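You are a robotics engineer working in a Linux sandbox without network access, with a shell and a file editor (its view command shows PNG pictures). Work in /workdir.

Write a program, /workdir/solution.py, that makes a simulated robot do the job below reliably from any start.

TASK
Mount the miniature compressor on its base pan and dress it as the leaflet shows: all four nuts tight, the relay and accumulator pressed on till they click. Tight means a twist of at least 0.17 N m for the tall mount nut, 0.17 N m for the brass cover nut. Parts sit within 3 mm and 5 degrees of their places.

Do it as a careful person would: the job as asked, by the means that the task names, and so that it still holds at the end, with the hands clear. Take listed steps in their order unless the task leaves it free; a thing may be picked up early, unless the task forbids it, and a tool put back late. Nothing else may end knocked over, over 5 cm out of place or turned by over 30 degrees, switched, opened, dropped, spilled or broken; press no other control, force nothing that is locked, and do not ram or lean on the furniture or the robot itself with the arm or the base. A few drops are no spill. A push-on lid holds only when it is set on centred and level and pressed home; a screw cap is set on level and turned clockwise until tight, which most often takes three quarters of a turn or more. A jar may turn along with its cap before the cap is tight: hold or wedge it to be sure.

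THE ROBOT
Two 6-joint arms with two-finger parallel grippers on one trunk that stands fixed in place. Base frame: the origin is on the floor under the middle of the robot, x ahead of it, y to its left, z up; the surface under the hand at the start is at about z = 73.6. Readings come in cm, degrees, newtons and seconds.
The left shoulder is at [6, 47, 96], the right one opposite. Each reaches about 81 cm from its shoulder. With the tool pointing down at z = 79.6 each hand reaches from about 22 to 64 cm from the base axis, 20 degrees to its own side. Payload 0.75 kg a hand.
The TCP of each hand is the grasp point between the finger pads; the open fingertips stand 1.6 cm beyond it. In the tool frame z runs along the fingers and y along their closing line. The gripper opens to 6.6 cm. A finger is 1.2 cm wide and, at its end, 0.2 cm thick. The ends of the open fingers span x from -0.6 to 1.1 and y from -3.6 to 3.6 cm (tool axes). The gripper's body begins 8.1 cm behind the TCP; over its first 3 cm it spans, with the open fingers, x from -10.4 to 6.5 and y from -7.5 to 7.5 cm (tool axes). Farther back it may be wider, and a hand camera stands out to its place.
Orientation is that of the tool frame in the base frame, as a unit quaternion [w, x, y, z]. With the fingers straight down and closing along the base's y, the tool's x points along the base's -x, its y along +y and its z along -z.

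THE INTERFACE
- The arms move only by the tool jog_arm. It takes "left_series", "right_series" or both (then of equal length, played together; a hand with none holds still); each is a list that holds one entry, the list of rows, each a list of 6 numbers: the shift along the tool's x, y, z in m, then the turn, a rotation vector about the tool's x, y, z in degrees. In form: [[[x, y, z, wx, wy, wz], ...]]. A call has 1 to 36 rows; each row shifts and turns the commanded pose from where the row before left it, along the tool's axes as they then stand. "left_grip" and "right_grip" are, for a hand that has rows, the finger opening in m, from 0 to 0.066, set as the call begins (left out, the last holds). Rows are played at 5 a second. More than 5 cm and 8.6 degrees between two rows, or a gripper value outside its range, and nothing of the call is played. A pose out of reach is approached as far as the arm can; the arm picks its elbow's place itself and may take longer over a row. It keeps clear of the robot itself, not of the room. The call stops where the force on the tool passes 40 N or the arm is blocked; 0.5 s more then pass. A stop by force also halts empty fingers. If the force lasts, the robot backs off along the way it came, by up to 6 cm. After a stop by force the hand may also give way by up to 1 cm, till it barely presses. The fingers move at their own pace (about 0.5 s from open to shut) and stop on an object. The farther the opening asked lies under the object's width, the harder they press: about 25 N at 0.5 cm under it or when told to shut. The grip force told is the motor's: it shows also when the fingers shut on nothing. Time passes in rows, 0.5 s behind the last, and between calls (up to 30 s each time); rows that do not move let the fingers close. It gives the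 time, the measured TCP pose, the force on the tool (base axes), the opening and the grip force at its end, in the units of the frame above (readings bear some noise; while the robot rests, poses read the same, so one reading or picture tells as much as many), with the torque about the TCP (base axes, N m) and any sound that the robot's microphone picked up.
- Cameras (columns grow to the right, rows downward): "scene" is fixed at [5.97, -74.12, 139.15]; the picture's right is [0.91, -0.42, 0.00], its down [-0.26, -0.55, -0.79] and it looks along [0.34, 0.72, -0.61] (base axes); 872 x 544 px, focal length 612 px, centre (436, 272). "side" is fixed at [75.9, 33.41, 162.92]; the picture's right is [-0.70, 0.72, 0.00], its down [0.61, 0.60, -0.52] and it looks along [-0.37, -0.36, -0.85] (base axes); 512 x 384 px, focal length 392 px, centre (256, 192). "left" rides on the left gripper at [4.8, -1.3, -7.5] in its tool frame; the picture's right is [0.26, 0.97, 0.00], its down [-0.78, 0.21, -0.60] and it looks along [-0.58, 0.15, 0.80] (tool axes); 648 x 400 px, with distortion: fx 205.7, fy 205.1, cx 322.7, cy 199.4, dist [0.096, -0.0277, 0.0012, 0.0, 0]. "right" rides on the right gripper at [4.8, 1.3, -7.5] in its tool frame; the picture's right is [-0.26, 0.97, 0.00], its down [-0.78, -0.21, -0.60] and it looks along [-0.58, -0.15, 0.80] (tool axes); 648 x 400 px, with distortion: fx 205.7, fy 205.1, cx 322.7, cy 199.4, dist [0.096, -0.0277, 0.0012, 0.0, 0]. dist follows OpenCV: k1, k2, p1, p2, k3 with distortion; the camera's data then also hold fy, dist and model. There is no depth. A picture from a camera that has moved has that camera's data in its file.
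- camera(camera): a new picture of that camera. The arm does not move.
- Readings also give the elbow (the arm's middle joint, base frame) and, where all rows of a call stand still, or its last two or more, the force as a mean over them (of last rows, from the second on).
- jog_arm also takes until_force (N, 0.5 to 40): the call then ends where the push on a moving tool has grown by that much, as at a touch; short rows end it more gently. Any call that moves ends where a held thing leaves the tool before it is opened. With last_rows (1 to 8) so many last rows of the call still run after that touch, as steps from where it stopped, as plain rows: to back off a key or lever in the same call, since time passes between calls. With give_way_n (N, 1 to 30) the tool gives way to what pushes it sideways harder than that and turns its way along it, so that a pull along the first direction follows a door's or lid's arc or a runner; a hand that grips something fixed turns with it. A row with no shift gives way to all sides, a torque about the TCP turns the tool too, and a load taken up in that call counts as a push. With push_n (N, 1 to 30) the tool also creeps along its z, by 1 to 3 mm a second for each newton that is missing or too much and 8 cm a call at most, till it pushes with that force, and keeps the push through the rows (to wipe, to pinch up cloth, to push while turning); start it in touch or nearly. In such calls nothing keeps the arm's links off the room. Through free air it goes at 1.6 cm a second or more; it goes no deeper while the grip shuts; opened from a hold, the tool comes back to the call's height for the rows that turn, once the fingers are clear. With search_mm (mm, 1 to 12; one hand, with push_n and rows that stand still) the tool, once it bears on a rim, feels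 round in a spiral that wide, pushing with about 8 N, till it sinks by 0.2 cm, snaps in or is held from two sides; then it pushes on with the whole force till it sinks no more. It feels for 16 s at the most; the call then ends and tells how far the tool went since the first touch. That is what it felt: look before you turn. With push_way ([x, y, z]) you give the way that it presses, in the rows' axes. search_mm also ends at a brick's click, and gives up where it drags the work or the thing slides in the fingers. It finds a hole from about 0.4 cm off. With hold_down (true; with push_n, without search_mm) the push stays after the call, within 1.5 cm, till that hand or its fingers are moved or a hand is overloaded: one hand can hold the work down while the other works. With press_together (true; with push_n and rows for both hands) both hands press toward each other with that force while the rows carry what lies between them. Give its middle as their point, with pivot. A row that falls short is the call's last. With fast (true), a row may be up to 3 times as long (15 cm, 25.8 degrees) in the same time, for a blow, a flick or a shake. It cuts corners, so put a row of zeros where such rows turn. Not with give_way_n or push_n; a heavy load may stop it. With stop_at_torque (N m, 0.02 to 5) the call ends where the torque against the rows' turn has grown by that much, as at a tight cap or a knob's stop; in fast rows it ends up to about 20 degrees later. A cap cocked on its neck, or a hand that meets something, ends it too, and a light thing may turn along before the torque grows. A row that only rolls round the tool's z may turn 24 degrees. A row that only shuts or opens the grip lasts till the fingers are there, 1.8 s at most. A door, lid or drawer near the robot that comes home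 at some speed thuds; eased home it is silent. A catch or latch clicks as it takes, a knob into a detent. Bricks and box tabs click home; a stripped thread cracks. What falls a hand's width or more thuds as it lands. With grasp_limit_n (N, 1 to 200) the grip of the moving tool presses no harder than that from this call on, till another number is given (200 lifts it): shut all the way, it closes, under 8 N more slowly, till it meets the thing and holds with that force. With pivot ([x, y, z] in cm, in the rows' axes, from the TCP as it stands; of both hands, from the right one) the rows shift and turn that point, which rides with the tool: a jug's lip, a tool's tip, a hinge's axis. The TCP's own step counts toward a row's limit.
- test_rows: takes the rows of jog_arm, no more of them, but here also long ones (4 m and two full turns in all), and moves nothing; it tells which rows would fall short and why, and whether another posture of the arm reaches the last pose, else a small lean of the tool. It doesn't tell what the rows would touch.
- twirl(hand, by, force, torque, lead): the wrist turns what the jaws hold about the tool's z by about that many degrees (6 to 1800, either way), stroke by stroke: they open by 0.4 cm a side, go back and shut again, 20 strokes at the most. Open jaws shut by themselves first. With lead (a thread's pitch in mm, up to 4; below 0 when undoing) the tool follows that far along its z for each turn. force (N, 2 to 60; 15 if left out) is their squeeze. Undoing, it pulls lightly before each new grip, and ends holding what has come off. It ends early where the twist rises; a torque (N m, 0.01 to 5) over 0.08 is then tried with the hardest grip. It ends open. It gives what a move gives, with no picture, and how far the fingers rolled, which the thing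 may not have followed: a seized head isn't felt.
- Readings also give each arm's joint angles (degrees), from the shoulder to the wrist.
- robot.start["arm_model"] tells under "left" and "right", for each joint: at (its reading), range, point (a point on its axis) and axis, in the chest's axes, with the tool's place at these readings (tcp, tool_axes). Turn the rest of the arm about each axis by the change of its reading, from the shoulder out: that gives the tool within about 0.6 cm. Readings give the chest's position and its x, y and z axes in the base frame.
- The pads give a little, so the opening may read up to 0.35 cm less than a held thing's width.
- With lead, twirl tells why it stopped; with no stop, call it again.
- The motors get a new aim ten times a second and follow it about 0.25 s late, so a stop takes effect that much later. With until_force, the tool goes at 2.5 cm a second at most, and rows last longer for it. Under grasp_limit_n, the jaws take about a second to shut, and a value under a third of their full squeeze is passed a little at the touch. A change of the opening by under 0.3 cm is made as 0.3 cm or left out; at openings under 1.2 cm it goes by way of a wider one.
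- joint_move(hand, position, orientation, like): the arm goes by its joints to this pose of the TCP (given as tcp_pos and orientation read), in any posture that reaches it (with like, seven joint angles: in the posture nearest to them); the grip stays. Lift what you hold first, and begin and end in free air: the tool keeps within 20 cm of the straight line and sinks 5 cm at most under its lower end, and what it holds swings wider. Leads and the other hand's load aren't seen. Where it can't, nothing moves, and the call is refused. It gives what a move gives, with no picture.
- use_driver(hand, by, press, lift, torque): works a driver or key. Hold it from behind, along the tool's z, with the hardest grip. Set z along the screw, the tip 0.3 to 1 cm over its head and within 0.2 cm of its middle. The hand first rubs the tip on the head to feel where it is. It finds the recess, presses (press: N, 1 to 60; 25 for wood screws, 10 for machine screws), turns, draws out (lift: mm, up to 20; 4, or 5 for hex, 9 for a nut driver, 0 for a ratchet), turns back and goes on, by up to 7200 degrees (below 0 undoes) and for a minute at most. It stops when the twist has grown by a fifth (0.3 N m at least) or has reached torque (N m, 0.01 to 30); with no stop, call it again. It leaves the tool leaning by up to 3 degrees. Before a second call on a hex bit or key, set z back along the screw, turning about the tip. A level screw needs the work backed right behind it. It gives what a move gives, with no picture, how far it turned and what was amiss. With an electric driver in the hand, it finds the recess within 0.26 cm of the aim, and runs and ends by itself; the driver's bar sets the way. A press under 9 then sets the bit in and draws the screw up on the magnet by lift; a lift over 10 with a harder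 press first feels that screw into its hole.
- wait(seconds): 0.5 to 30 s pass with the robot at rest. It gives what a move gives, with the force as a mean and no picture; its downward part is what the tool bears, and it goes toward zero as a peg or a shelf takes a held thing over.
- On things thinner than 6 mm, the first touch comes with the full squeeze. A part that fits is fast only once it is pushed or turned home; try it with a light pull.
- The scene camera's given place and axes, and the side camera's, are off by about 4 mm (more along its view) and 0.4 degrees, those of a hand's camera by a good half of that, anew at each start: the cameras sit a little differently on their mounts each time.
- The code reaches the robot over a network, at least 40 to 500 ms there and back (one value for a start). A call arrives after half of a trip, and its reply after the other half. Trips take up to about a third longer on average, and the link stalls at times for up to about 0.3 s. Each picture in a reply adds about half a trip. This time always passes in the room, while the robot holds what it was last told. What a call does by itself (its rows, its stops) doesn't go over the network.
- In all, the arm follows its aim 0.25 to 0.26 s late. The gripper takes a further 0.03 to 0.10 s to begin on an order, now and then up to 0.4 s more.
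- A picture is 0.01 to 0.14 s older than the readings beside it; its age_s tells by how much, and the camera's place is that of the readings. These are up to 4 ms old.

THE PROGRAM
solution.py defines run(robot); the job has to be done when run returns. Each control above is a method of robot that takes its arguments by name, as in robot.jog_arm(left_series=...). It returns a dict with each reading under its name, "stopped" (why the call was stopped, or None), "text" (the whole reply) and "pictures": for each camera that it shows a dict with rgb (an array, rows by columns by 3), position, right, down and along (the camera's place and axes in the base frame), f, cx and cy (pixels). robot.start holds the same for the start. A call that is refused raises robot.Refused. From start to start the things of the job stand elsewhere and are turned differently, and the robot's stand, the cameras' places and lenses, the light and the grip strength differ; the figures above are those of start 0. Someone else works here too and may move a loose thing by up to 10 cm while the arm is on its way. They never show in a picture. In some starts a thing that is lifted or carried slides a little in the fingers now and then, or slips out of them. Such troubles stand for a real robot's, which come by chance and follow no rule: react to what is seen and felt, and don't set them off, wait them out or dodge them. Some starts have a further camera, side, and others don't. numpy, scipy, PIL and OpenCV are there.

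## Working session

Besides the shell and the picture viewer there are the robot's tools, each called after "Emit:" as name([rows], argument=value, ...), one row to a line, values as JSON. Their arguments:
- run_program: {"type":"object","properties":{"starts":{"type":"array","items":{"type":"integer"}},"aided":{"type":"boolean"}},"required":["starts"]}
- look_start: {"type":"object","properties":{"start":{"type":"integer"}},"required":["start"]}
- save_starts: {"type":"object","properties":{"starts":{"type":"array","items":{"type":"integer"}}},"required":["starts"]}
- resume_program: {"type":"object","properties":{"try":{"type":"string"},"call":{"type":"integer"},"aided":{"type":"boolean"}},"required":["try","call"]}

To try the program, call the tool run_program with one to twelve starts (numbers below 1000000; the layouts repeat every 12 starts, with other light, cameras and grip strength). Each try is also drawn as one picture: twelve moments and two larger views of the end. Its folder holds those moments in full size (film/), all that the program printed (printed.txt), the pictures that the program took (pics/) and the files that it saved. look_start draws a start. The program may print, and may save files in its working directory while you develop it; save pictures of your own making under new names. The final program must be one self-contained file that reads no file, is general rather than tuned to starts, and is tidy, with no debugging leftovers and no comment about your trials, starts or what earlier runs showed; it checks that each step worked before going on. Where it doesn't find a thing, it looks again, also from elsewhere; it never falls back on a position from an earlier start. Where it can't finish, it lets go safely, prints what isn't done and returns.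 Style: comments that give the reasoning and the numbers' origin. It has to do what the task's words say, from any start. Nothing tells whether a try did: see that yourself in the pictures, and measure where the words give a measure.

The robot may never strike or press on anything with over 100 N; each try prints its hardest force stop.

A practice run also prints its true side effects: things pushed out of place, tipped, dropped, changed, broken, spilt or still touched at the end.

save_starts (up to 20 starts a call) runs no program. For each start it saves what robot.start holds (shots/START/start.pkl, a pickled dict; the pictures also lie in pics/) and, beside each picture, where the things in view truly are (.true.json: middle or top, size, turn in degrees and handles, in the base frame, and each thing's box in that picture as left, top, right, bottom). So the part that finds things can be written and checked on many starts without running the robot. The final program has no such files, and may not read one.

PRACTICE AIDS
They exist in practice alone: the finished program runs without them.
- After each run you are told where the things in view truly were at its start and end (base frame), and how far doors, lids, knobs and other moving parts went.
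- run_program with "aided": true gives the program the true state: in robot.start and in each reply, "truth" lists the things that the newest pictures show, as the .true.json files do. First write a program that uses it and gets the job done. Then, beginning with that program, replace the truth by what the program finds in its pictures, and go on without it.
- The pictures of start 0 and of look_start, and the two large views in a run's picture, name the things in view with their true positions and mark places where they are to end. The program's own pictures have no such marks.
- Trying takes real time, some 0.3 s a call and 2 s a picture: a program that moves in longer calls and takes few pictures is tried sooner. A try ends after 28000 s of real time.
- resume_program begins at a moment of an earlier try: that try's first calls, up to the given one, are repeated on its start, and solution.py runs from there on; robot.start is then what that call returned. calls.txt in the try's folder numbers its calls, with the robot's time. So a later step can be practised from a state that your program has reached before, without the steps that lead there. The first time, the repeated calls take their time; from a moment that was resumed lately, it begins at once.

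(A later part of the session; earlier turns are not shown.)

```bash
cd /workdir && cat src/10* src/20* src/30*
```

```text
import functools
import itertools
import math
import re

import cv2
import numpy as np
from scipy import ndimage, spatial

HANDS = ("left", "right")
OTHER = {"left": "right", "right": "left"}
UP = np.array([0.0, 0.0, 1.0])


class Trouble(Exception):
    """A step did not work out; the caller looks again and retries, or gives the job up."""


# ---------------------------------------------------------------------------------------------
# Rigid geometry. Lengths are cm, angles degrees, poses 4 x 4 matrices in the base frame.
# ---------------------------------------------------------------------------------------------

def rot_x(deg):
    c, s = math.cos(math.radians(deg)), math.sin(math.radians(deg))
    return np.array([[1, 0, 0], [0, c, -s], [0, s, c]])


def rot_y(deg):
    c, s = math.cos(math.radians(deg)), math.sin(math.radians(deg))
    return np.array([[c, 0, s], [0, 1, 0], [-s, 0, c]])


def rot_z(deg):
    c, s = math.cos(math.radians(deg)), math.sin(math.radians(deg))
    return np.array([[c, -s, 0], [s, c, 0], [0, 0, 1]])


def rot(vector):
    """The rotation matrix of a rotation vector."""
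    return cv2.Rodrigues(np.radians(np.asarray(vector, float)))[0]


def rotvec(R):
    """The rotation vector of a rotation matrix."""
    v = np.array([R[2, 1] - R[1, 2], R[0, 2] - R[2, 0], R[1, 0] - R[0, 1]]) / 2
    sine, cosine = norm(v), (R[0, 0] + R[1, 1] + R[2, 2] - 1) / 2
    if sine < 1e-9:
        return np.degrees(v if cosine > 0 else cv2.Rodrigues(np.array(R[:3, :3]))[0].ravel())
    return v * (math.degrees(math.atan2(sine, cosine)) / sine)


def pose(R=None, p=(0, 0, 0)):
    T = np.eye(4)
    if R is not None:
        T[:3, :3] = R
    T[:3, 3] = p
    return T


def inverse(T):
    return pose(T[:3, :3].T, -T[:3, :3].T @ T[:3, 3])


def apply(T, points):
    return np.asarray(points, float) @ T[:3, :3].T + T[:3, 3]


def shifted(T, by):
    return pose(T[:3, :3], T[:3, 3] + by)


def between(A, B, t):
    """The pose a share t of the way from A to B."""
    turn = rotvec(A[:3, :3].T @ B[:3, :3])
    return pose(A[:3, :3] @ rot(turn * t), A[:3, 3] + t * (B[:3, 3] - A[:3, 3]))


def norm(v):
    return math.sqrt(float(np.dot(v, v)))


def unit(v):
    v = np.asarray(v, float)
    return v / np.maximum(np.linalg.norm(v, axis=-1, keepdims=True), 1e-12)


def angle(a, b):
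    return math.degrees(math.acos(np.clip(np.dot(unit(a), unit(b)), -1, 1)))


def wrap(deg):
    return (deg + 180) % 360 - 180


def heading(v):
    return math.degrees(math.atan2(v[1], v[0]))


def swing(a, b):
    """The least rotation that takes direction a to direction b."""
    axis = np.cross(a, b)
    if norm(axis) < 1e-9:
        axis = np.cross(a, [1, 0, 0] if abs(a[0]) < 0.9 else [0, 1, 0])
    return rot(unit(axis) * angle(a, b))


# ---------------------------------------------------------------------------------------------
# Kinematics. The link lengths and joint ranges are those of robot.start["arm_model"]; the
# third of its seven joints is fixed and left out here.
# ---------------------------------------------------------------------------------------------

MIRROR = {"left": -1.0, "right": 1.0}
UPPER_ARM = np.array([5.955, 0.0, 30.0])
FOREARM = 30.0
WRIST_TO_TCP = 19.97
# A few degrees inside the ranges. The elbow is straight at 11 degrees and is kept bent; so is the
# wrist, since the forearm spins where that is straight.
JOINT_LOW = np.array([-170.0, -100.0, 22.0, -170.0, 18.0, -168.0])
JOINT_HIGH = np.array([170.0, 68.5, 165.0, 170.0, 122.0, 168.0])


class Chain:
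    """Forward and inverse kinematics of one arm, whose three wrist axes meet in a point."""

    def __init__(self, hand, shoulder):
        self.sign, self.shoulder = MIRROR[hand], np.asarray(shoulder, float)

    def links(self, q):
        """The elbow, the wrist and the tool pose at the joint angles q."""
        R = rot_z(self.sign * q[0]) @ rot_y(q[1])
        elbow = self.shoulder + R @ UPPER_ARM
        R = R @ rot_y(q[2])
        wrist = elbow + FOREARM * R[:, 2]
        R = R @ rot_z(self.sign * q[3]) @ rot_y(q[4]) @ rot_z(self.sign * q[5])
        return elbow, wrist, pose(R, wrist + WRIST_TO_TCP * R[:, 2])

    def forward(self, q):
        return self.links(q)[2]

    def solve(self, T, flipped=False):
        """The joint angles for a tool pose, with the wrist bent one way or (flipped) the
        other. Toward a pose out of reach the arm is stretched straight."""
        w = T[:3, 3] - WRIST_TO_TCP * T[:3, 2] - self.shoulder
        upper, crank = norm(UPPER_ARM), math.degrees(math.atan2(UPPER_ARM[0], UPPER_ARM[2]))
        cosine = (np.dot(w, w) - upper ** 2 - FOREARM ** 2) / (2 * upper * FOREARM)
        bend = math.acos(max(-1.0, min(1.0, cosine)))
        waist = heading(w)
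        shoulder = math.degrees(math.atan2(math.hypot(w[0], w[1]), w[2])
                                - math.atan2(FOREARM * math.sin(bend), upper + FOREARM * math.cos(bend))) - crank
        elbow = math.degrees(bend) + crank
        M = (rot_z(waist) @ rot_y(shoulder + elbow)).T @ T[:3, :3]
        pitch = math.degrees(math.acos(max(-1.0, min(1.0, M[2, 2]))))
        twist, roll = heading(M[:2, 2]), heading((-M[2, 0], M[2, 1]))
        if flipped:
            twist, pitch, roll = wrap(twist + 180), -pitch, wrap(roll + 180)
        return np.array([self.sign * waist, shoulder, elbow, self.sign * twist, pitch, self.sign * roll])


# ---------------------------------------------------------------------------------------------
# Convex bodies, and the gripper as a set of them.
# ---------------------------------------------------------------------------------------------

class Solid:
    """A convex body: its corners, and its faces as rows (outward normal, offset)."""

    def __init__(self, corners, faces=None):
        self.corners = np.asarray(corners, float)
        if faces is None:
            faces = np.unique(spatial.ConvexHull(self.corners).equations.round(4), axis=0)
        self.faces = faces

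    def middle(self):
        return self.corners.mean(0)

    def radius(self):
        return np.linalg.norm(self.corners - self.middle, axis=1).max()

    def at(self, T):
        return Solid(apply(T, self.corners), self.faces @ inverse(T))


def slab(xs, ys, zs):
    return list(itertools.product(xs, ys, zs))


def ring(radius, z, count=12, centre=(0, 0)):
    a = np.arange(count) * (2 * math.pi / count)
    return np.column_stack([centre[0] + radius * np.cos(a), centre[1] + radius * np.sin(a), np.full(count, z)])


def stacked(solids):
    """The faces of several solids in one array, and the row at which each solid begins."""
    return np.vstack([s.faces for s in solids]), np.cumsum([0] + [len(s.faces) for s in solids[:-1]])


def distances(solids, points):
    """For each solid, about how far the nearest of the points is from it."""
    faces, firsts = stacked(solids)
    return np.maximum.reduceat(faces[:, :3] @ points.T + faces[:, 3:], firsts).min(1, initial=20)


FULLY_OPEN = 6.6
FINGERTIP = 1.6
PAD = np.array([0.32, 0.0, 1.15])    # where the fingers take hold, in the tool frame


@functools.lru_cache(maxsize=None)
def gripper_solids(opening_mm):
    """The gripper in the tool frame, fingers first. The sizes are the robot's data, filled in
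    from pictures of one hand taken by the other."""
    solids = []
    for side in (-1, 1):
        def across(*ys):
            return [side * (opening_mm / 20 + y) for y in ys]
        solids.append(Solid(slab((-0.2, 0.85), across(0, 0.2), [FINGERTIP])
                            + slab((-2.75, 2.85), across(0.5, 3.05), (-4.8, -7.3))))
    solids.append(Solid(slab((-4.0, 3.3), (-7.5, 7.5), (-7.3, -11))))      # slide
    solids.append(Solid(slab((3.3, 6.5), (-2.3, 2.3), (-7.1, -10))))       # hand camera
    solids.append(Solid(slab((-12.0, -4.0), (-2.4, 2.4), (-9.6, -15))))    # bracket opposite it
    solids.append(Solid(np.vstack([ring(4.2, -10, 8), ring(4.2, -23, 8)])))  # wrist
    return solids


def gripper(opening):
    return gripper_solids(round(10 * opening))


# ---------------------------------------------------------------------------------------------
# One arm: its readings, their calibration, and moves that allow for its soft joints.
# ---------------------------------------------------------------------------------------------

# The unknown errors of an arm, with the spread to be expected of each: joint zeros, sag of four
# joints under gravity, the base's shift and lean, the hand camera's turn and shift on its mount.
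ERROR_SPREAD = np.array([3.0] * 6 + [0.3] * 4 + [0.3] * 3 + [0.2] * 2 + [0.25] * 3 + [0.3] * 3)
# Measured on the arms in free air: a joint's command leads its reading by its gravity load times
# the first figure, and by the second (friction) in the way it last moved.
GRAVITY_LEAD = np.array([0.0, -1.16, -0.5, -0.4, -0.2, 0.0])
FRICTION_LEAD = np.array([0.08, 0.88, 0.42, 0.12, 0.24, 0.12])
# N m per radian, from how the force readings grow with a joint's lag.
STIFFNESS = np.array([63.0, 260.0, 270.0, 80.0, 100.0, 9.0])
# A row may be 5 cm and 8.6 degrees long, a pure roll 24 degrees.
ROW_SHIFT, ROW_TURN, ROW_ROLL = 4.5, 8.2, 23.0
FULL_GRIP = 200    # the value that lifts the limit on the grip


def gravity_loads(q):
    """The share of its greatest gravity load that each joint bears."""
    upper, fore, twist, pitch = np.radians([q[1] + 11, q[1] + q[2], q[3], q[4]])
    return np.array([0, 0.6 * (math.sin(upper) + math.sin(fore)), math.sin(fore),
                     -math.sin(pitch) * math.sin(fore) * math.sin(twist),
                     math.cos(pitch) * math.sin(fore) * math.cos(twist) + math.sin(pitch) * math.cos(fore), 0])


def row_count(A, B, shift=ROW_SHIFT, turn=ROW_TURN):
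    D = inverse(A) @ B
    return max(1, math.ceil(norm(D[:3, 3]) / shift), math.ceil(norm(rotvec(D)) / turn))


def eased(count):
    """Shares of a way for count full rows, with shorter ones at the ends so that nothing swings."""
    steps = np.array([0.5] + [1.0] * (count - 1) + [0.4, 0.1])
    return np.cumsum(steps) / steps.sum()


class Arm:
    def __init__(self, robot, hand):
        self.robot, self.hand = robot, hand
        self.chain = Chain(hand, [6, -47 * MIRROR[hand], 96])
        self.mounts, self.clicked = [], False
        self.set_errors(np.zeros(len(ERROR_SPREAD)))
        self.note(robot.start)
        self.command = self.q.copy()
        self.command_known = False
        self.way, self.trim = np.zeros(6), np.zeros(6)
        self.held, self.hold, self.depth_error = None, None, 0.0

    # Readings

    def note(self, reply):
        """The tool's pose is told more finely than the joint angles, so these are taken from it."""
        w, *xyz = reply[self.hand + "_orientation"]
        R = spatial.transform.Rotation.from_quat([*xyz, w]).as_matrix()
        flipped = reply[self.hand + "_joint angles"][5] < 0
        self.q = self.chain.solve(pose(R, reply[self.hand + "_tcp_pos"]), flipped)
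        self.opening = reply[self.hand + "_gripper_width"]
        self.force = np.array(reply[self.hand + "_force"], float)
        self.moment = np.array(reply[self.hand + "_moment"], float)
        self.clicked |= bool(re.search("heard.*(snap|click)", reply["text"]))
        self.stopped = bool(reply["stopped"]) or "out of reach" in reply["text"]

    def set_errors(self, errors):
        self.errors = errors
        shoulder = self.chain.shoulder
        self.base = pose(rot([*errors[13:15], 0]), shoulder + errors[10:13]) @ pose(None, -shoulder)
        self.mount_error = pose(rot(errors[15:18]), errors[18:21])

    def joint_errors(self, q):
        """What the joints truly stand beyond their readings q."""
        return self.errors[:6] + gravity_loads(q) * [0, *self.errors[6:10], 0]

    def tool_at(self, q):
        return self.base @ self.chain.forward(q + self.joint_errors(q))

    def camera_at(self, q):
        return self.tool_at(q) @ self.mount @ self.mount_error

    @property
    def tool(self):
        return self.tool_at(self.q)

    @property
    def weight(self):
        return self.held.kind.weight if self.held else 0.0

    def joints_for(self, T):
        """The readings at which the tool truly stands at T."""
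        q = self.chain.solve(inverse(self.base) @ T)
        return q - self.joint_errors(q - self.errors[:6])

    def jacobian(self, q, point):
        """How a point of the tool shifts (cm) and the tool turns with a degree of each joint."""
        T = self.chain.forward(q)
        moved = [self.chain.forward(q + step) for step in 1e-3 * np.eye(6)]
        return np.array([[*(apply(U, point) - apply(T, point)), *rotvec(U[:3, :3] @ T[:3, :3].T)] for U in moved]).T / 1e-3

    def lead_for(self, q, point, force, moment=(0, 0, 0)):
        """How far the joints' commands must lead for a point of the tool to exert a force."""
        J = self.jacobian(q, point)
        return np.degrees((np.degrees(J[:3].T @ force) / 100 + J[3:].T @ moment) / STIFFNESS)

    def overreach(self, T):
        """How much too far out the tool is for the shoulder to raise the compressor. That joint's motor
        stalls with the middle of hand and load 53 cm from it; beyond, it can still hold and lower them."""
        return max(0.0, norm((apply(T, [0, 0, -6]) - self.chain.shoulder)[:2]) - 51.5)

    def holding(self, q):
        """The command that holds the arm at the readings q, with what it carries."""
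        command = q + GRAVITY_LEAD * gravity_loads(q) + self.trim
        return command + self.lead_for(q, PAD, self.weight * UP) if self.weight else command

    def look(self):
        """A picture from this hand's camera."""
        picture = self.robot.camera(camera=self.hand)["pictures"][self.hand]
        u, _, vt = np.linalg.svd(np.column_stack([picture["right"], picture["down"], picture["along"]]))
        told = pose(u @ vt, picture["position"])
        if len(self.mounts) < 12:
            # Readings are rounded, so the camera's nominal mount is a mean over the first pictures.
            self.mounts.append(inverse(self.chain.forward(self.q)) @ told)
            self.mount = np.mean(self.mounts, axis=0)
        return View(self, picture, told)

    # Moves

    def send(self, rows, opening=None, **options):
        """Play rows, in as many calls as it takes. It ends early where the robot stops a call."""
        if opening is not None:
            options[self.hand + "_grip"] = min(0.066, max(0.0, opening / 100))
        for first in range(0, len(rows), 36):
            self.note(self.robot.jog_arm(**{self.hand + "_series": [rows[first:first + 36]]}, **options))
            if self.stopped or "push_n" in options:
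                stopped = self.stopped
                self.regain_command()
                self.stopped = stopped
                break

    def play(self, commands, **options):
        """Send joint commands as rows."""
        rows, T = [], self.chain.forward(self.command)
        for q in commands:
            start, end = T, self.chain.forward(q)
            count = row_count(start, end)
            for i in range(1, count + 1):
                before, T = T, between(start, end, i / count)
                step = inverse(before) @ T
                rows.append(np.concatenate([step[:3, 3] / 100, rotvec(step)]).round(7).tolist())
        self.command = np.array(commands[-1])
        self.send(rows, **options)

    def roll(self, by, pace=ROW_ROLL, still=0, **options):
        """Turn about the tool's z, clockwise as the wrist sees it, and then keep still for some rows."""
        count = max(1, math.ceil(abs(by) / pace))
        self.command[5] += by * MIRROR[self.hand]
        self.send([[0.0] * 5 + [float(by / count)]] * count + [[0.0] * 6] * still, **options)

    def restate(self, q):
        """Rows are relative, so they carry any error in the command on; a joint move sets it anew."""
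        T = self.chain.forward(q)
        x, y, z, w = spatial.transform.Rotation.from_matrix(T[:3, :3]).as_quat().tolist()
        self.command = np.array(q, float)
        try:
            self.note(self.robot.joint_move(hand=self.hand, position=T[:3, 3].tolist(), orientation=[w, x, y, z],
                                            like=np.insert(q, 2, 0.0).tolist()))
            self.command_known = not self.stopped
        except self.robot.Refused:
            self.command_known = False

    def regain_command(self):
        """Stay put. The robot moves the command by itself at a stop, in a push, and where it leads far."""
        self.way[:] = 0
        self.restate(self.holding(self.q))

    def without_shoulder(self, q, last):
        """The joints that give q's height and lean without raising the shoulder, and so farther out."""
        T = self.tool_at(q)
        for shift in np.arange(0, 20, 0.05):
            q = self.joints_for(shifted(T, shift * unit((T[:3, 3] - self.chain.shoulder) * [1, 1, 0])))
            if q[1] >= last[1]:
                break
        return q

    def follow(self, goals, free=True, **options):
        """Pass through these joint readings. Each joint's command leads by what gravity and
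        friction take; part of what a move through free air still misses is added to the next."""
        last, commands = self.q, []
        for q in goals:
            if self.weight and q[1] < last[1] and self.overreach(self.tool_at(last)) > 1.2:
                q = self.without_shoulder(q, last)
            self.way = np.clip(self.way + (q - last) / 0.2, -1, 1)
            last = q
            commands.append(self.holding(q) + FRICTION_LEAD * (1 + self.weight / 16) * self.way)
        self.play(commands, **options)
        if free and not self.stopped:
            if not self.command_known or np.abs(last - self.q + self.trim).max() > 1.3:
                log("   WATCHDOG", last - self.q, self.trim)
                self.restate(self.command)
            self.trim = np.clip(self.trim + 0.4 * (last - self.q), -1.2, 1.2)

    def glide(self, T, pace=1.0, start=None, **options):
        """Go straight to T, by pace cm a row."""
        start = self.tool if start is None else start
        shares = eased(row_count(start, T, pace, min(ROW_TURN, 5 * pace)))
        self.follow([self.joints_for(between(start, T, t)) for t in shares], **options)

    def lift(self, height):
        """Rise straight up. A load holds the soft joints back, so the aim goes on by what is missing."""
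        start, aim = self.tool, 0.0
        while self.miss(start)[2] < height - 0.4 and aim < height + 2.5:
            before, aim = aim, aim + height - self.miss(start)[2]
            self.glide(shifted(start, aim * UP), 0.5, shifted(start, before * UP), free=False)
            if self.stopped:
                break

    def miss(self, T, point=PAD):
        return apply(self.tool, point) - apply(T, point)

    def nudge(self, shift, point):
        """A small level step, made by waist and wrist alone: shoulder and elbow stick."""
        J = self.jacobian(self.q, point) * np.array([[10, 10, 0, 1, 1, 1]]).T
        change = np.zeros(6)
        change[[0, 3, 4, 5]] = np.linalg.lstsq(J[:, [0, 3, 4, 5]], [*(10 * shift[:2]), 0, 0, 0, 0], rcond=None)[0]
        self.trim += 0.5 * change
        self.play([self.command + change])

    def settle(self, T, point=PAD, within=0.06, within_height=0.2):
        """Correct in free air until the given point of the tool is where T has it. A move
        scatters by 0.7 mm sideways and 2 mm in height, so this takes a few tries. Returns
        whether it came near at least."""
        for _ in range(10):
            miss = self.miss(T, point)
            if self.borne() > 7:
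                break
            if abs(miss[2]) > within_height:
                self.glide(T, 0.4)
            elif norm(miss[:2]) > within:
                self.nudge(-0.9 * miss, point)
            else:
                break
        return norm(self.miss(T, point)) < 0.3 + within_height

    def pause(self, rows=3, **options):
        self.send([[0.0] * 6] * rows, **options)

    def set_opening(self, opening):
        self.pause(4, opening=opening)

    def squeeze(self, force=FULL_GRIP):
        self.pause(4 if force == FULL_GRIP else 6, opening=0.0, grasp_limit_n=force)

    # Moves in touch

    def rest(self, T=None, point=PAD, push=0.0):
        """Aim at T without a lead for friction, so that nothing creeps, and let a point of the tool
        press straight down. Merely aiming lower would also push sideways, as the joints give unevenly."""
        q = self.q if T is None else self.joints_for(T)
        goal = self.holding(q) + self.lead_for(q, point, -push * UP)
        self.way[:] = 0
        self.play([self.command + share * (goal - self.command) for share in (0.4, 0.8, 1, 1)])

    def press(self, T, point, push):
        """Press down on what the tool touches, on the plumb line through T."""
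        self.rest(shifted(T, self.miss(T, point)[2] * UP), point, push)

    def borne(self):
        """The force with which something bears the tool. Friction alone reads as up to 4 N."""
        return self.force[2] + self.weight

    def lower(self, T, point, lowest):
        """Sink along the plumb line through T till something bears the tool, or till it has passed
        the lowest height. Returns the height above T."""
        aim = self.miss(T, point)[2]
        while aim > lowest - 0.8 and self.miss(T, point)[2] > lowest and self.borne() < 5.5:
            step = min(0.4, self.miss(T, point)[2] - lowest + 0.15)
            self.follow([self.joints_for(shifted(T, (aim - share * step) * UP)) for share in (0.4, 0.75, 1)], free=False)
            aim -= step
            log("    lower", aim, self.miss(T, point), self.force)
        return self.miss(T, point)[2]
```

```bash
cd /workdir && cat src/40* src/50*
```

```text
# ---------------------------------------------------------------------------------------------
# Pictures from the hand cameras, and the arms' calibration from them.
# ---------------------------------------------------------------------------------------------

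class View:
    def __init__(self, arm, picture, told):
        self.arm, self.told, self.opening = arm, told, arm.opening
        self.rgb = np.ascontiguousarray(picture["rgb"], np.uint8)
        self.focal = np.array([picture["f"], picture.get("fy", picture["f"])], float)
        # The given centre counts from the picture's corner, array indices from a pixel's middle.
        self.centre = np.array([picture["cx"], picture["cy"]], float) - 0.5
        self.dist = np.array(picture.get("dist", np.zeros(5)), float)
        self.locate()

    def locate(self):
        """Place the camera by the arm's present calibration."""
        self.q = self.arm.chain.solve(self.told @ inverse(self.arm.mount))
        self.tool = self.arm.tool_at(self.q)
        self.camera = self.arm.camera_at(self.q)
        self.eye = self.camera[:3, 3]

    def project(self, points):
        """Pixels of points; those behind the camera or far outside its field get -1000."""
        c = (np.asarray(points, float) - self.eye) @ self.camera[:3, :3]
        depth = np.maximum(c[..., 2], 1e-3)
        x, y = c[..., 0] / depth, c[..., 1] / depth
        r2 = x * x + y * y
        k1, k2, p1, p2, k3 = self.dist
        radial = 1 + r2 * (k1 + r2 * (k2 + r2 * k3))
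        uv = np.stack([x * radial + 2 * p1 * x * y + p2 * (r2 + 2 * x * x),
                       y * radial + 2 * p2 * x * y + p1 * (r2 + 2 * y * y)], axis=-1) * self.focal + self.centre
        return np.where((r2 < 3.2)[..., None], uv, -1000.0)

    def colours(self, uv):
        """The picture's colours at a two-dimensional array of pixels."""
        return cv2.remap(self.rgb, uv.astype(np.float32), None, cv2.INTER_LINEAR,
                         borderMode=cv2.BORDER_REPLICATE).astype(np.float32)

    def slopes(self, pixels):
        """Pixels as x / z and y / z in the camera's frame."""
        K = np.array([[self.focal[0], 0, self.centre[0]], [0, self.focal[1], self.centre[1]], [0, 0, 1]])
        return cv2.undistortPointsIter(np.asarray(pixels, float).reshape(-1, 1, 2), K, self.dist,
                                       None, None, (3, 30, 1e-8)).reshape(-1, 2)

    def free_mask(self, margin=4):
        """The pixels that the hand's own fingers leave free."""
        mask = np.ones(self.rgb.shape[:2], np.uint8)
        share = np.linspace(0, 1, 25)[:, None, None, None]
        for finger in gripper(self.opening)[:2]:
            corners = apply(self.tool, finger.corners)
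            uv = self.project((share * corners[:, None] + (1 - share) * corners).reshape(-1, 3))
            cv2.fillConvexPoly(mask, cv2.convexHull(uv[uv[:, 0] > -999].round().astype(np.int32)), 0)
        return cv2.erode(mask, np.ones((2 * margin + 1,) * 2, np.uint8), borderValue=0)


class Features:
    """The small SIFT features of a view, and their matches with those of other views."""

    def __init__(self, view):
        # The square root brings out the pattern of the dim floor.
        grey = np.sqrt(255.0 * cv2.cvtColor(view.rgb, cv2.COLOR_RGB2GRAY)).astype(np.uint8)
        sift = cv2.SIFT_create(contrastThreshold=0.008, enable_precise_upscale=True)
        keys = [key for key in sift.detect(grey, view.free_mask(6)) if key.size < 10]
        keys, descriptors = sift.compute(grey, sorted(keys, key=lambda key: -key.response)[:800])
        if len(keys) < 2:
            keys, descriptors = [cv2.KeyPoint(0, 0, 1)] * 2, np.ones((2, 128), np.float32)
        self.view = view
        self.slopes = view.slopes([key.pt for key in keys])
        self.descriptors = np.sqrt(descriptors / descriptors.sum(1, keepdims=True))
        self.alike = {}

    def rays(self, which):
        return unit(np.column_stack([self.slopes[which], np.ones(len(which))])) @ self.view.camera[:3, :3].T

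    def matches(self, other, clearness, gate):
        """Rows (ratio, own number, other number) of mutual best matches whose runner-up is
        clearly worse and whose rays pass each other within gate degrees."""
        if other not in self.alike:
            likeness = self.descriptors @ other.descriptors.T
            best = likeness.argmax(1)
            own = np.flatnonzero(likeness.argmax(0)[best] == np.arange(len(best)))
            gaps = np.sqrt(np.maximum(2 + 2 * np.partition(-likeness[own], 1, axis=1)[:, :2], 1e-9))
            self.alike[other] = gaps[:, 0] / gaps[:, 1], own, best[own]
        ratio, own, theirs = self.alike[other]
        planes = unit(np.cross(other.view.eye - self.view.eye, self.rays(own)))
        keep = (ratio < clearness) & (np.abs((planes * other.rays(theirs)).sum(1)) < math.radians(gate))
        return zip(ratio[keep], own[keep], theirs[keep])


def feature_tracks(features, clearness, gate):
    """For each spot of the room, {view number: feature number}. The clearest matches are joined
    first, and none that would put a spot twice into one view."""
    links = sorted((ratio, i, a, j, b) for i, j in itertools.combinations(range(len(features)), 2)
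                   for ratio, a, b in features[i].matches(features[j], clearness, gate))
    track_of = {}
    for _, i, a, j, b in links:
        one, two = track_of.setdefault((i, a), {i: a}), track_of.setdefault((j, b), {j: b})
        if one.keys().isdisjoint(two):
            one.update(two)
            track_of.update(dict.fromkeys(two.items(), one))
    return list({id(track): track for track in track_of.values() if len(track) >= 3}.values())


def camera_derivatives(arms, views):
    """How each camera shifts and turns (radians, own axes) with each error of the arms."""
    size, step = len(ERROR_SPREAD), 1e-3
    derivatives = np.zeros((len(views), 6, size * len(arms)))
    for n, arm in enumerate(arms):
        errors = arm.errors
        for k in range(size):
            arm.set_errors(errors + step * np.eye(size)[k])
            for i, view in enumerate(views):
                if view.arm is arm:
                    T = arm.camera_at(view.q)
                    derivatives[i, :3, n * size + k] = (T[:3, 3] - view.eye) / step
                    derivatives[i, 3:, n * size + k] = np.radians(rotvec(inverse(view.camera) @ T)) / step
        arm.set_errors(errors)
    return derivatives


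def calibrate(arms, features, gate):
    """Bundle adjustment: find the arms' errors with which all views agree on where the spots of
    the room are. The cameras are off by less than gate degrees beforehand. Returns the
    well-fixed spots."""
    views = [f.view for f in features]
    tracks = feature_tracks(features, 0.75 if gate > 2 else 0.9, gate)
    if len(tracks) < 30:
        raise Trouble("too little detail in the pictures to calibrate the arms")
    spot = np.array([n for n, track in enumerate(tracks) for _ in track])
    seen_in = np.array([i for track in tracks for i in track])
    slopes = np.array([features[i].slopes[k] for track in tracks for i, k in track.items()])
    firsts = np.flatnonzero(np.diff(spot, prepend=-1))
    prior = 1 / np.tile(ERROR_SPREAD, len(arms)) ** 2
    focal, noise = views[0].focal[0], 0.4

    def per_spot(values):
        return np.add.reduceat(values, firsts)

    spots = None
    for round_number in range(14 if gate > 2 else 6):
        for view in views:
            view.locate()
        cameras = np.array([view.camera for view in views])[seen_in]
        R, eyes = cameras[:, :3, :3], cameras[:, :3, 3]
        rays = unit(np.einsum("nij,nj->ni", R, np.column_stack([slopes, np.ones(len(slopes))])))
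        if round_number in (0, 3, 6):
            # Intersect the rays; a faint pull to 50 cm keeps nearly parallel ones in front.
            across = np.eye(3) - rays[:, :, None] * rays[:, None, :]
            pull = 2e-5 * gate ** 2 * 0.3 ** round_number
            spots = np.linalg.solve(per_spot(across + pull * np.eye(3)),
                                    per_spot(across @ eyes[..., None] + pull * (eyes + 50 * rays)[..., None]))[..., 0]
            derivatives = camera_derivatives(arms, views)[seen_in]
        c = np.einsum("ni,nij->nj", spots[spot] - eyes, R)
        depth = np.maximum(c[:, 2:], 3)
        misses = (c[:, :2] / depth - slopes) * focal
        miss = np.linalg.norm(misses, axis=1)
        weight = (c[:, 2] > 3) / noise / np.sqrt(1 + (miss / max(noise, 3 * gate * 0.6 ** round_number)) ** 2)
        J = np.zeros((len(c), 2, 3))
        J[:, 0, 0] = J[:, 1, 1] = 1
        J[:, :, 2] = -c[:, :2] / depth
        J *= (weight * focal / depth[:, 0])[:, None, None]
        by_spot = J @ R.transpose(0, 2, 1)
        by_error = np.concatenate([-by_spot, np.cross(J, c[:, None, :])], axis=2) @ derivatives
        misses = (misses * weight[:, None])[..., None]
        # The spots are eliminated (Schur complement), which leaves a small system in the errors.
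        spread = np.linalg.inv(per_spot(by_spot.transpose(0, 2, 1) @ by_spot) + 1e-3 * np.eye(3))
        coupling = per_spot(by_error.transpose(0, 2, 1) @ by_spot)
        spot_slope = per_spot(by_spot.transpose(0, 2, 1) @ misses)
        reduced = coupling @ spread
        A = by_error.reshape(-1, len(prior))
        errors = np.concatenate([arm.errors for arm in arms])
        change = -np.linalg.solve(A.T @ A + np.diag(prior) - np.tensordot(reduced, coupling, ([0, 2], [0, 2])),
                                  A.T @ misses.ravel() + prior * errors - (reduced @ spot_slope).sum(0)[:, 0])
        spots -= (spread @ (spot_slope + (change @ coupling)[..., None]))[..., 0]
        for arm, own in zip(arms, np.split(errors + change, len(arms))):
            arm.set_errors(own)
    for view in views:
        view.locate()
    fixed = (np.maximum.reduceat(miss, firsts) < 1.2) & (np.trace(spread, axis1=1, axis2=2) < 0.25)
    log("calibration", gate, len(tracks), fixed.sum(), np.median(miss), np.bincount(seen_in[miss < 1]))
    return spots[fixed]


# ---------------------------------------------------------------------------------------------
# The kit's things as edge models. Their sizes were measured in calibrated close-up pictures.
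# ---------------------------------------------------------------------------------------------

class Shape:
    """A thing in its own frame: points on its edges, the round flanks whose outline depends on
    the viewer, and the convex solids that it fills."""

    def __init__(self, spacing):
        self.spacing = spacing
        self.points, self.ways, self.flanks = np.zeros((0, 3)), np.zeros((0, 3)), np.zeros((0, 5))
        self.solids, self.skin = [], np.zeros((0, 3))

    def shares(self, length, least=1):
        count = max(least, round(length / self.spacing))
        return (np.arange(count)[:, None] + 0.5) / count

    def add_edge(self, points, ways):
        self.points = np.vstack([self.points, points])
        self.ways = np.vstack([self.ways, np.broadcast_to(unit(ways), np.shape(points))])
        return self

    def line(self, a, b):
        way = np.subtract(b, a)
        return self.add_edge(a + way * self.shares(norm(way)), way)

    def frame(self, xs, ys, z):
        for x in xs:
            self.line((x, ys[0], z), (x, ys[1], z))
        for y in ys:
            self.line((xs[0], y, z), (xs[1], y, z))
        return self

    def circle(self, radius, z, centre=(0, 0)):
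        points = ring(radius, z, len(self.shares(2 * math.pi * radius, 10)), centre)
        return self.add_edge(points, np.cross(UP, points - [*centre, z]))

    def turned(self, profile, centre=(0, 0), rims=(0, -1)):
        """A convex body of revolution from (radius, z) pairs; rims are those that show as edges."""
        for i in rims:
            self.circle(*profile[i], centre)
        for (r0, z0), (r1, z1) in zip(profile, profile[1:]):
            self.flanks = np.vstack([self.flanks] + [[*centre, z0 + t * (z1 - z0), r0 + t * (r1 - r0),
                                                      (r1 - r0) / (z1 - z0)] for t in self.shares(z1 - z0)[:, 0]])
            for t in np.linspace(0, 1, 2 + int((z1 - z0) / 1.2)):
                radius = r0 + t * (r1 - r0)
                self.skin = np.vstack([self.skin, ring(radius, z0 + t * (z1 - z0), 4 + int(8 * radius), centre)])
        self.solids.append(Solid(np.vstack([ring(r, z, 16, centre) for r, z in profile])))
        return self

    def block(self, xs, ys, zs, turn=0.0):
        """A box that hides and obstructs, without edges of its own."""
        R = rot_z(turn).T
        self.solids.append(Solid(slab(xs, ys, zs) @ R))
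        top = slab(*[np.linspace(a, b, 2 + int((b - a) / 0.9)) for a, b in (xs, ys)], zs[1:])
        self.skin = np.vstack([self.skin, top @ R])
        return self

    def edges(self, eye):
        """Points on the edges and outlines as seen from eye, and the edges' directions there."""
        x, y, z, radius, slope = self.flanks.T
        cosine = (radius + slope * (eye[2] - z)) / np.maximum(np.hypot(eye[0] - x, eye[1] - y), 1e-6)
        shown = np.abs(cosine) < 1
        points, ways = [self.points], [self.ways]
        for side in (-1, 1):
            a = np.arctan2(eye[1] - y, eye[0] - x) + side * np.arccos(np.clip(cosine, -1, 1))
            points.append(np.column_stack([x + radius * np.cos(a), y + radius * np.sin(a), z])[shown])
            ways.append(unit(np.column_stack([slope * np.cos(a), slope * np.sin(a), np.ones(len(a))]))[shown])
        return np.vstack(points), np.vstack(ways)


class Kind:
    """A kind of loose part. All are round; the frame is at the middle, with z toward the top.
    holds are the part's poses in the tool frame for the ways to grip it: across its girth at
    grip_height, with the tool leaning by steps of 10 degrees. A small part that lies against
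    something may also be taken by its two ends, or nearer its lower end."""

    def __init__(self, name, radius, height, grip_height, shape, rubber=False):
        self.name, self.radius, self.height, self.shape = name, radius, height, shape
        self.rubber = rubber
        self.middle, self.foot = np.zeros(3), -height / 2 * UP
        self.span = max(radius, 0.4 * height)    # its radius on the board, however it rests
        self.standoff = 4.0                      # how far the fingers back off to be clear of it
        self.weight = 0.0                        # N, as far as it shows in the force readings
        # The rubber parts are the same either way up.
        self.flips, most_lean = ((0, 180), 90) if rubber else ((0,), 180)
        self.holds = [pose(rot_y(180 + lean), PAD) @ pose(None, -grip_height * UP) for lean in range(-most_lean, most_lean, 10)]
        if height < 3:
            self.holds += [pose(R(side), PAD) @ pose(None, rise * UP) for R, rise in ((rot_x, 0), (rot_y, 0.3)) for side in (-90, 90)]
        self.spins = [pose(rot_z(spin) @ rot_x(flip)) for spin in range(0, 360, 15) for flip in self.flips]

    def width(self, hold):
        return self.height if abs(hold[1, 2]) > 0.7 else 2 * self.radius


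MOUNT = Kind("rubber mount", 1.5, 1.8, 0.2, Shape(0.3).turned([(1.49, -0.9), (1.49, 0.9)])
             .circle(0.44, -0.9).circle(0.44, 0.9), rubber=True)
BUSH = Kind("red bush", 1.15, 1.6, 0.25, Shape(0.25).turned([(1.13, -0.78), (1.13, 0.78)])
            .circle(0.43, -0.78).circle(0.43, 0.78), rubber=True)
TALL_NUT = Kind("tall nut", 1.25, 2.6, 0.8, Shape(0.25).turned([(0.8, -1.3), (0.8, -0.2)])
                .turned([(1.21, -0.2), (1.21, 1.28)]).circle(0.31, -1.3).circle(0.31, 1.3))
BRASS_NUT = Kind("brass nut", 1.2, 1.6, 0.35, Shape(0.25).turned([(0.7, -0.8), (0.7, -0.38)])
                 .turned([(1.18, -0.38), (1.18, 0.78)]).circle(0.26, -0.8).circle(0.26, 0.8))
PROTECTOR = Kind("protector", 0.85, 2.0, 0.45, Shape(0.2).turned([(0.78, -1.0), (0.78, -0.62)], rims=[0])
                 .turned([(0.85, -0.62), (0.85, 0.9), (0.78, 1.0)]))
RELAY = Kind("relay", 1.05, 2.1, 0.3, Shape(0.25).turned([(1.05, -1.05), (1.05, 0.93), (0.95, 1.05)], rims=[0, 1, 2])
             .circle(0.55, -1.05))
COVER = Kind("cover", 2.9, 3.0, 0.3, Shape(0.45).turned([(2.9, -1.5), (2.9, 1.3), (2.7, 1.5)], rims=[0, 1])
             .circle(0.33, 1.5))
# The accumulator's lower end is the one with the collar and the thicker tube.
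ACCUMULATOR = Kind("accumulator", 1.6, 8.2, 0.5, Shape(0.15).turned([(0.42, -4.1), (0.42, -3.1)], rims=[0])
                   .turned([(0.72, -3.1), (0.72, -2.85)], rims=[0])
                   .turned([(0.62, -2.85), (1.57, -2.1), (1.57, 2.15), (0.45, 3.0)], rims=[])
                   .turned([(0.35, 3.0), (0.35, 4.1)]))

# The board's frame is at the middle of its top, x away from the robot. The pan's is at the
# middle of its underside, the compressor's under its axis, both with x as the leaflet has them.
BOARD_HALF, BOARD_THICKNESS = np.array([14.5, 36.0]), 0.9
HOLDER = np.array([-10.55, -18.5])
BOARD = Shape(1.5).frame((-14.5, 14.5), (-36, 36), 0).frame((-14.5, 14.5), (-36, 36), -BOARD_THICKNESS)
BOARD.turned([(1.3, 0), (1.3, 1.4)], HOLDER).solids.append(Solid(slab((-14.5, 14.5), (-36, 36), (-BOARD_THICKNESS, -0.25))))
BOARD.skin = np.vstack([BOARD.skin, Shape(0.5).frame((-14.5, 14.5), (-36, 36), 0).points])

PAN_HALF, PAN_FLOOR, PAN_RIM = np.array([9.5, 12.0]), 1.2, 1.8
STUD_CIRCLE = np.array([-1.0, -1.5, 0.0])
FEET = ring(7.2, 0, 3)
STUD_TOP = 5.7


def pan_shape():
    shape = Shape(0.8).frame((-9.5, 9.5), (-12, 12), PAN_RIM).frame((-9.2, 9.2), (-11.7, 11.7), PAN_RIM)
    shape.solids.append(Solid(slab((-9.5, 9.5), (-12, 12), (0, PAN_FLOOR))))
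    for turn, (x, y) in zip((0, 90, 180, 270), [PAN_HALF, PAN_HALF[::-1]] * 2):
        shape.block((x - 0.3, x), (-y, y), (PAN_FLOOR, PAN_RIM), turn)
    shape.block((-9, 9), (8.9, 11.5), (PAN_FLOOR, 5.0))    # the coil
    shape.spacing = 0.3
    for stud in (STUD_CIRCLE + FEET)[:, :2]:
        shape.turned([(0.38, PAN_FLOOR), (0.38, 4.75)], stud, rims=[])
        shape.turned([(0.3, 4.75), (0.3, STUD_TOP)], stud, rims=[1])
    return shape


BODY_RADIUS, BODY_TOP, FOOT_THICKNESS, CENTRE_STUD_TOP = 2.9, 7.8, 0.2, 11.6
POST, POCKET, SOCKET = (0, 1.5), (0, -1.5), (-5.1, 0)
POST_TOP, POCKET_TOP, SOCKET_TOP = 8.5, 8.4, 3.3


def compressor_shape():
    shape = Shape(0.5).turned([(2.8, 0.3), (2.87, BODY_TOP)], rims=[1])
    for turn, foot in zip((0, 120, 240), FEET[:, :2]):
        shape.turned([(1.4, 0), (1.4, FOOT_THICKNESS)], foot, rims=[1]).circle(0.47, FOOT_THICKNESS, foot)
        shape.block((2.5, 6.4), (-1.2, 1.2), (0, FOOT_THICKNESS + 0.1), turn)
    shape.block((2.8, 4.2), (-0.5, 0.5), (4.5, 7.6), -45)    # the red-capped tube
    shape.spacing = 0.25
    shape.turned([(0.27, BODY_TOP), (0.27, CENTRE_STUD_TOP)], rims=[1])
    shape.turned([(0.5, BODY_TOP), (0.5, POST_TOP)], POST, rims=[1])
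    shape.turned([(1.13, BODY_TOP), (1.13, POCKET_TOP)], POCKET, rims=[1]).circle(0.86, POCKET_TOP, POCKET)
    return shape.turned([(0.8, 2.0), (0.8, SOCKET_TOP)], SOCKET, rims=[1]).circle(0.45, SOCKET_TOP, SOCKET)


PAN = pan_shape()
# What of the compressor looks the same from all sides.
CORE = Shape(0.5).turned([(2.8, 0.3), (2.87, BODY_TOP)], rims=[1]).turned([(0.27, BODY_TOP), (0.27, CENTRE_STUD_TOP)], rims=[1])
# Unlike the others, it matters how the compressor is turned about its axis in the hand.
COMPRESSOR = Kind("compressor", BODY_RADIUS, CENTRE_STUD_TOP, 5.5, compressor_shape())
COMPRESSOR.holds = [hold @ spin for hold in COMPRESSOR.holds if hold[2, 2] < -0.4 for spin in COMPRESSOR.spins
                    if distances(gripper(FULLY_OPEN), apply(hold @ spin, COMPRESSOR.shape.skin)).min() > 0.35]
COMPRESSOR.spins, COMPRESSOR.middle, COMPRESSOR.foot = [np.eye(4)], 5 * UP, np.zeros(3)
COMPRESSOR.span, COMPRESSOR.standoff, COMPRESSOR.weight = 7.7, 9.0, 6.0
# A nut that is to be screwed on is held on the tool's axis.
for nut in (TALL_NUT, BRASS_NUT):
    min(nut.holds, key=lambda hold: hold[2, 2])[0, 3] = 0.0
# A stud or a piece of the rim, by which the pan is drawn along.
HANDLE = Kind("base pan", 0.5, 3.0, 0.0, None)


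class Thing:
    def __init__(self, shape, T, kind=None):
        self.shape, self.T, self.kind = shape, T, kind
        self.parent = None    # what it is mounted on
        self.stopovers = []   # the poses at which it has been set down

    @property
    def at(self):
        return self.T[:3, 3]

    @property
    def axis(self):
        return self.T[:3, 2]
```

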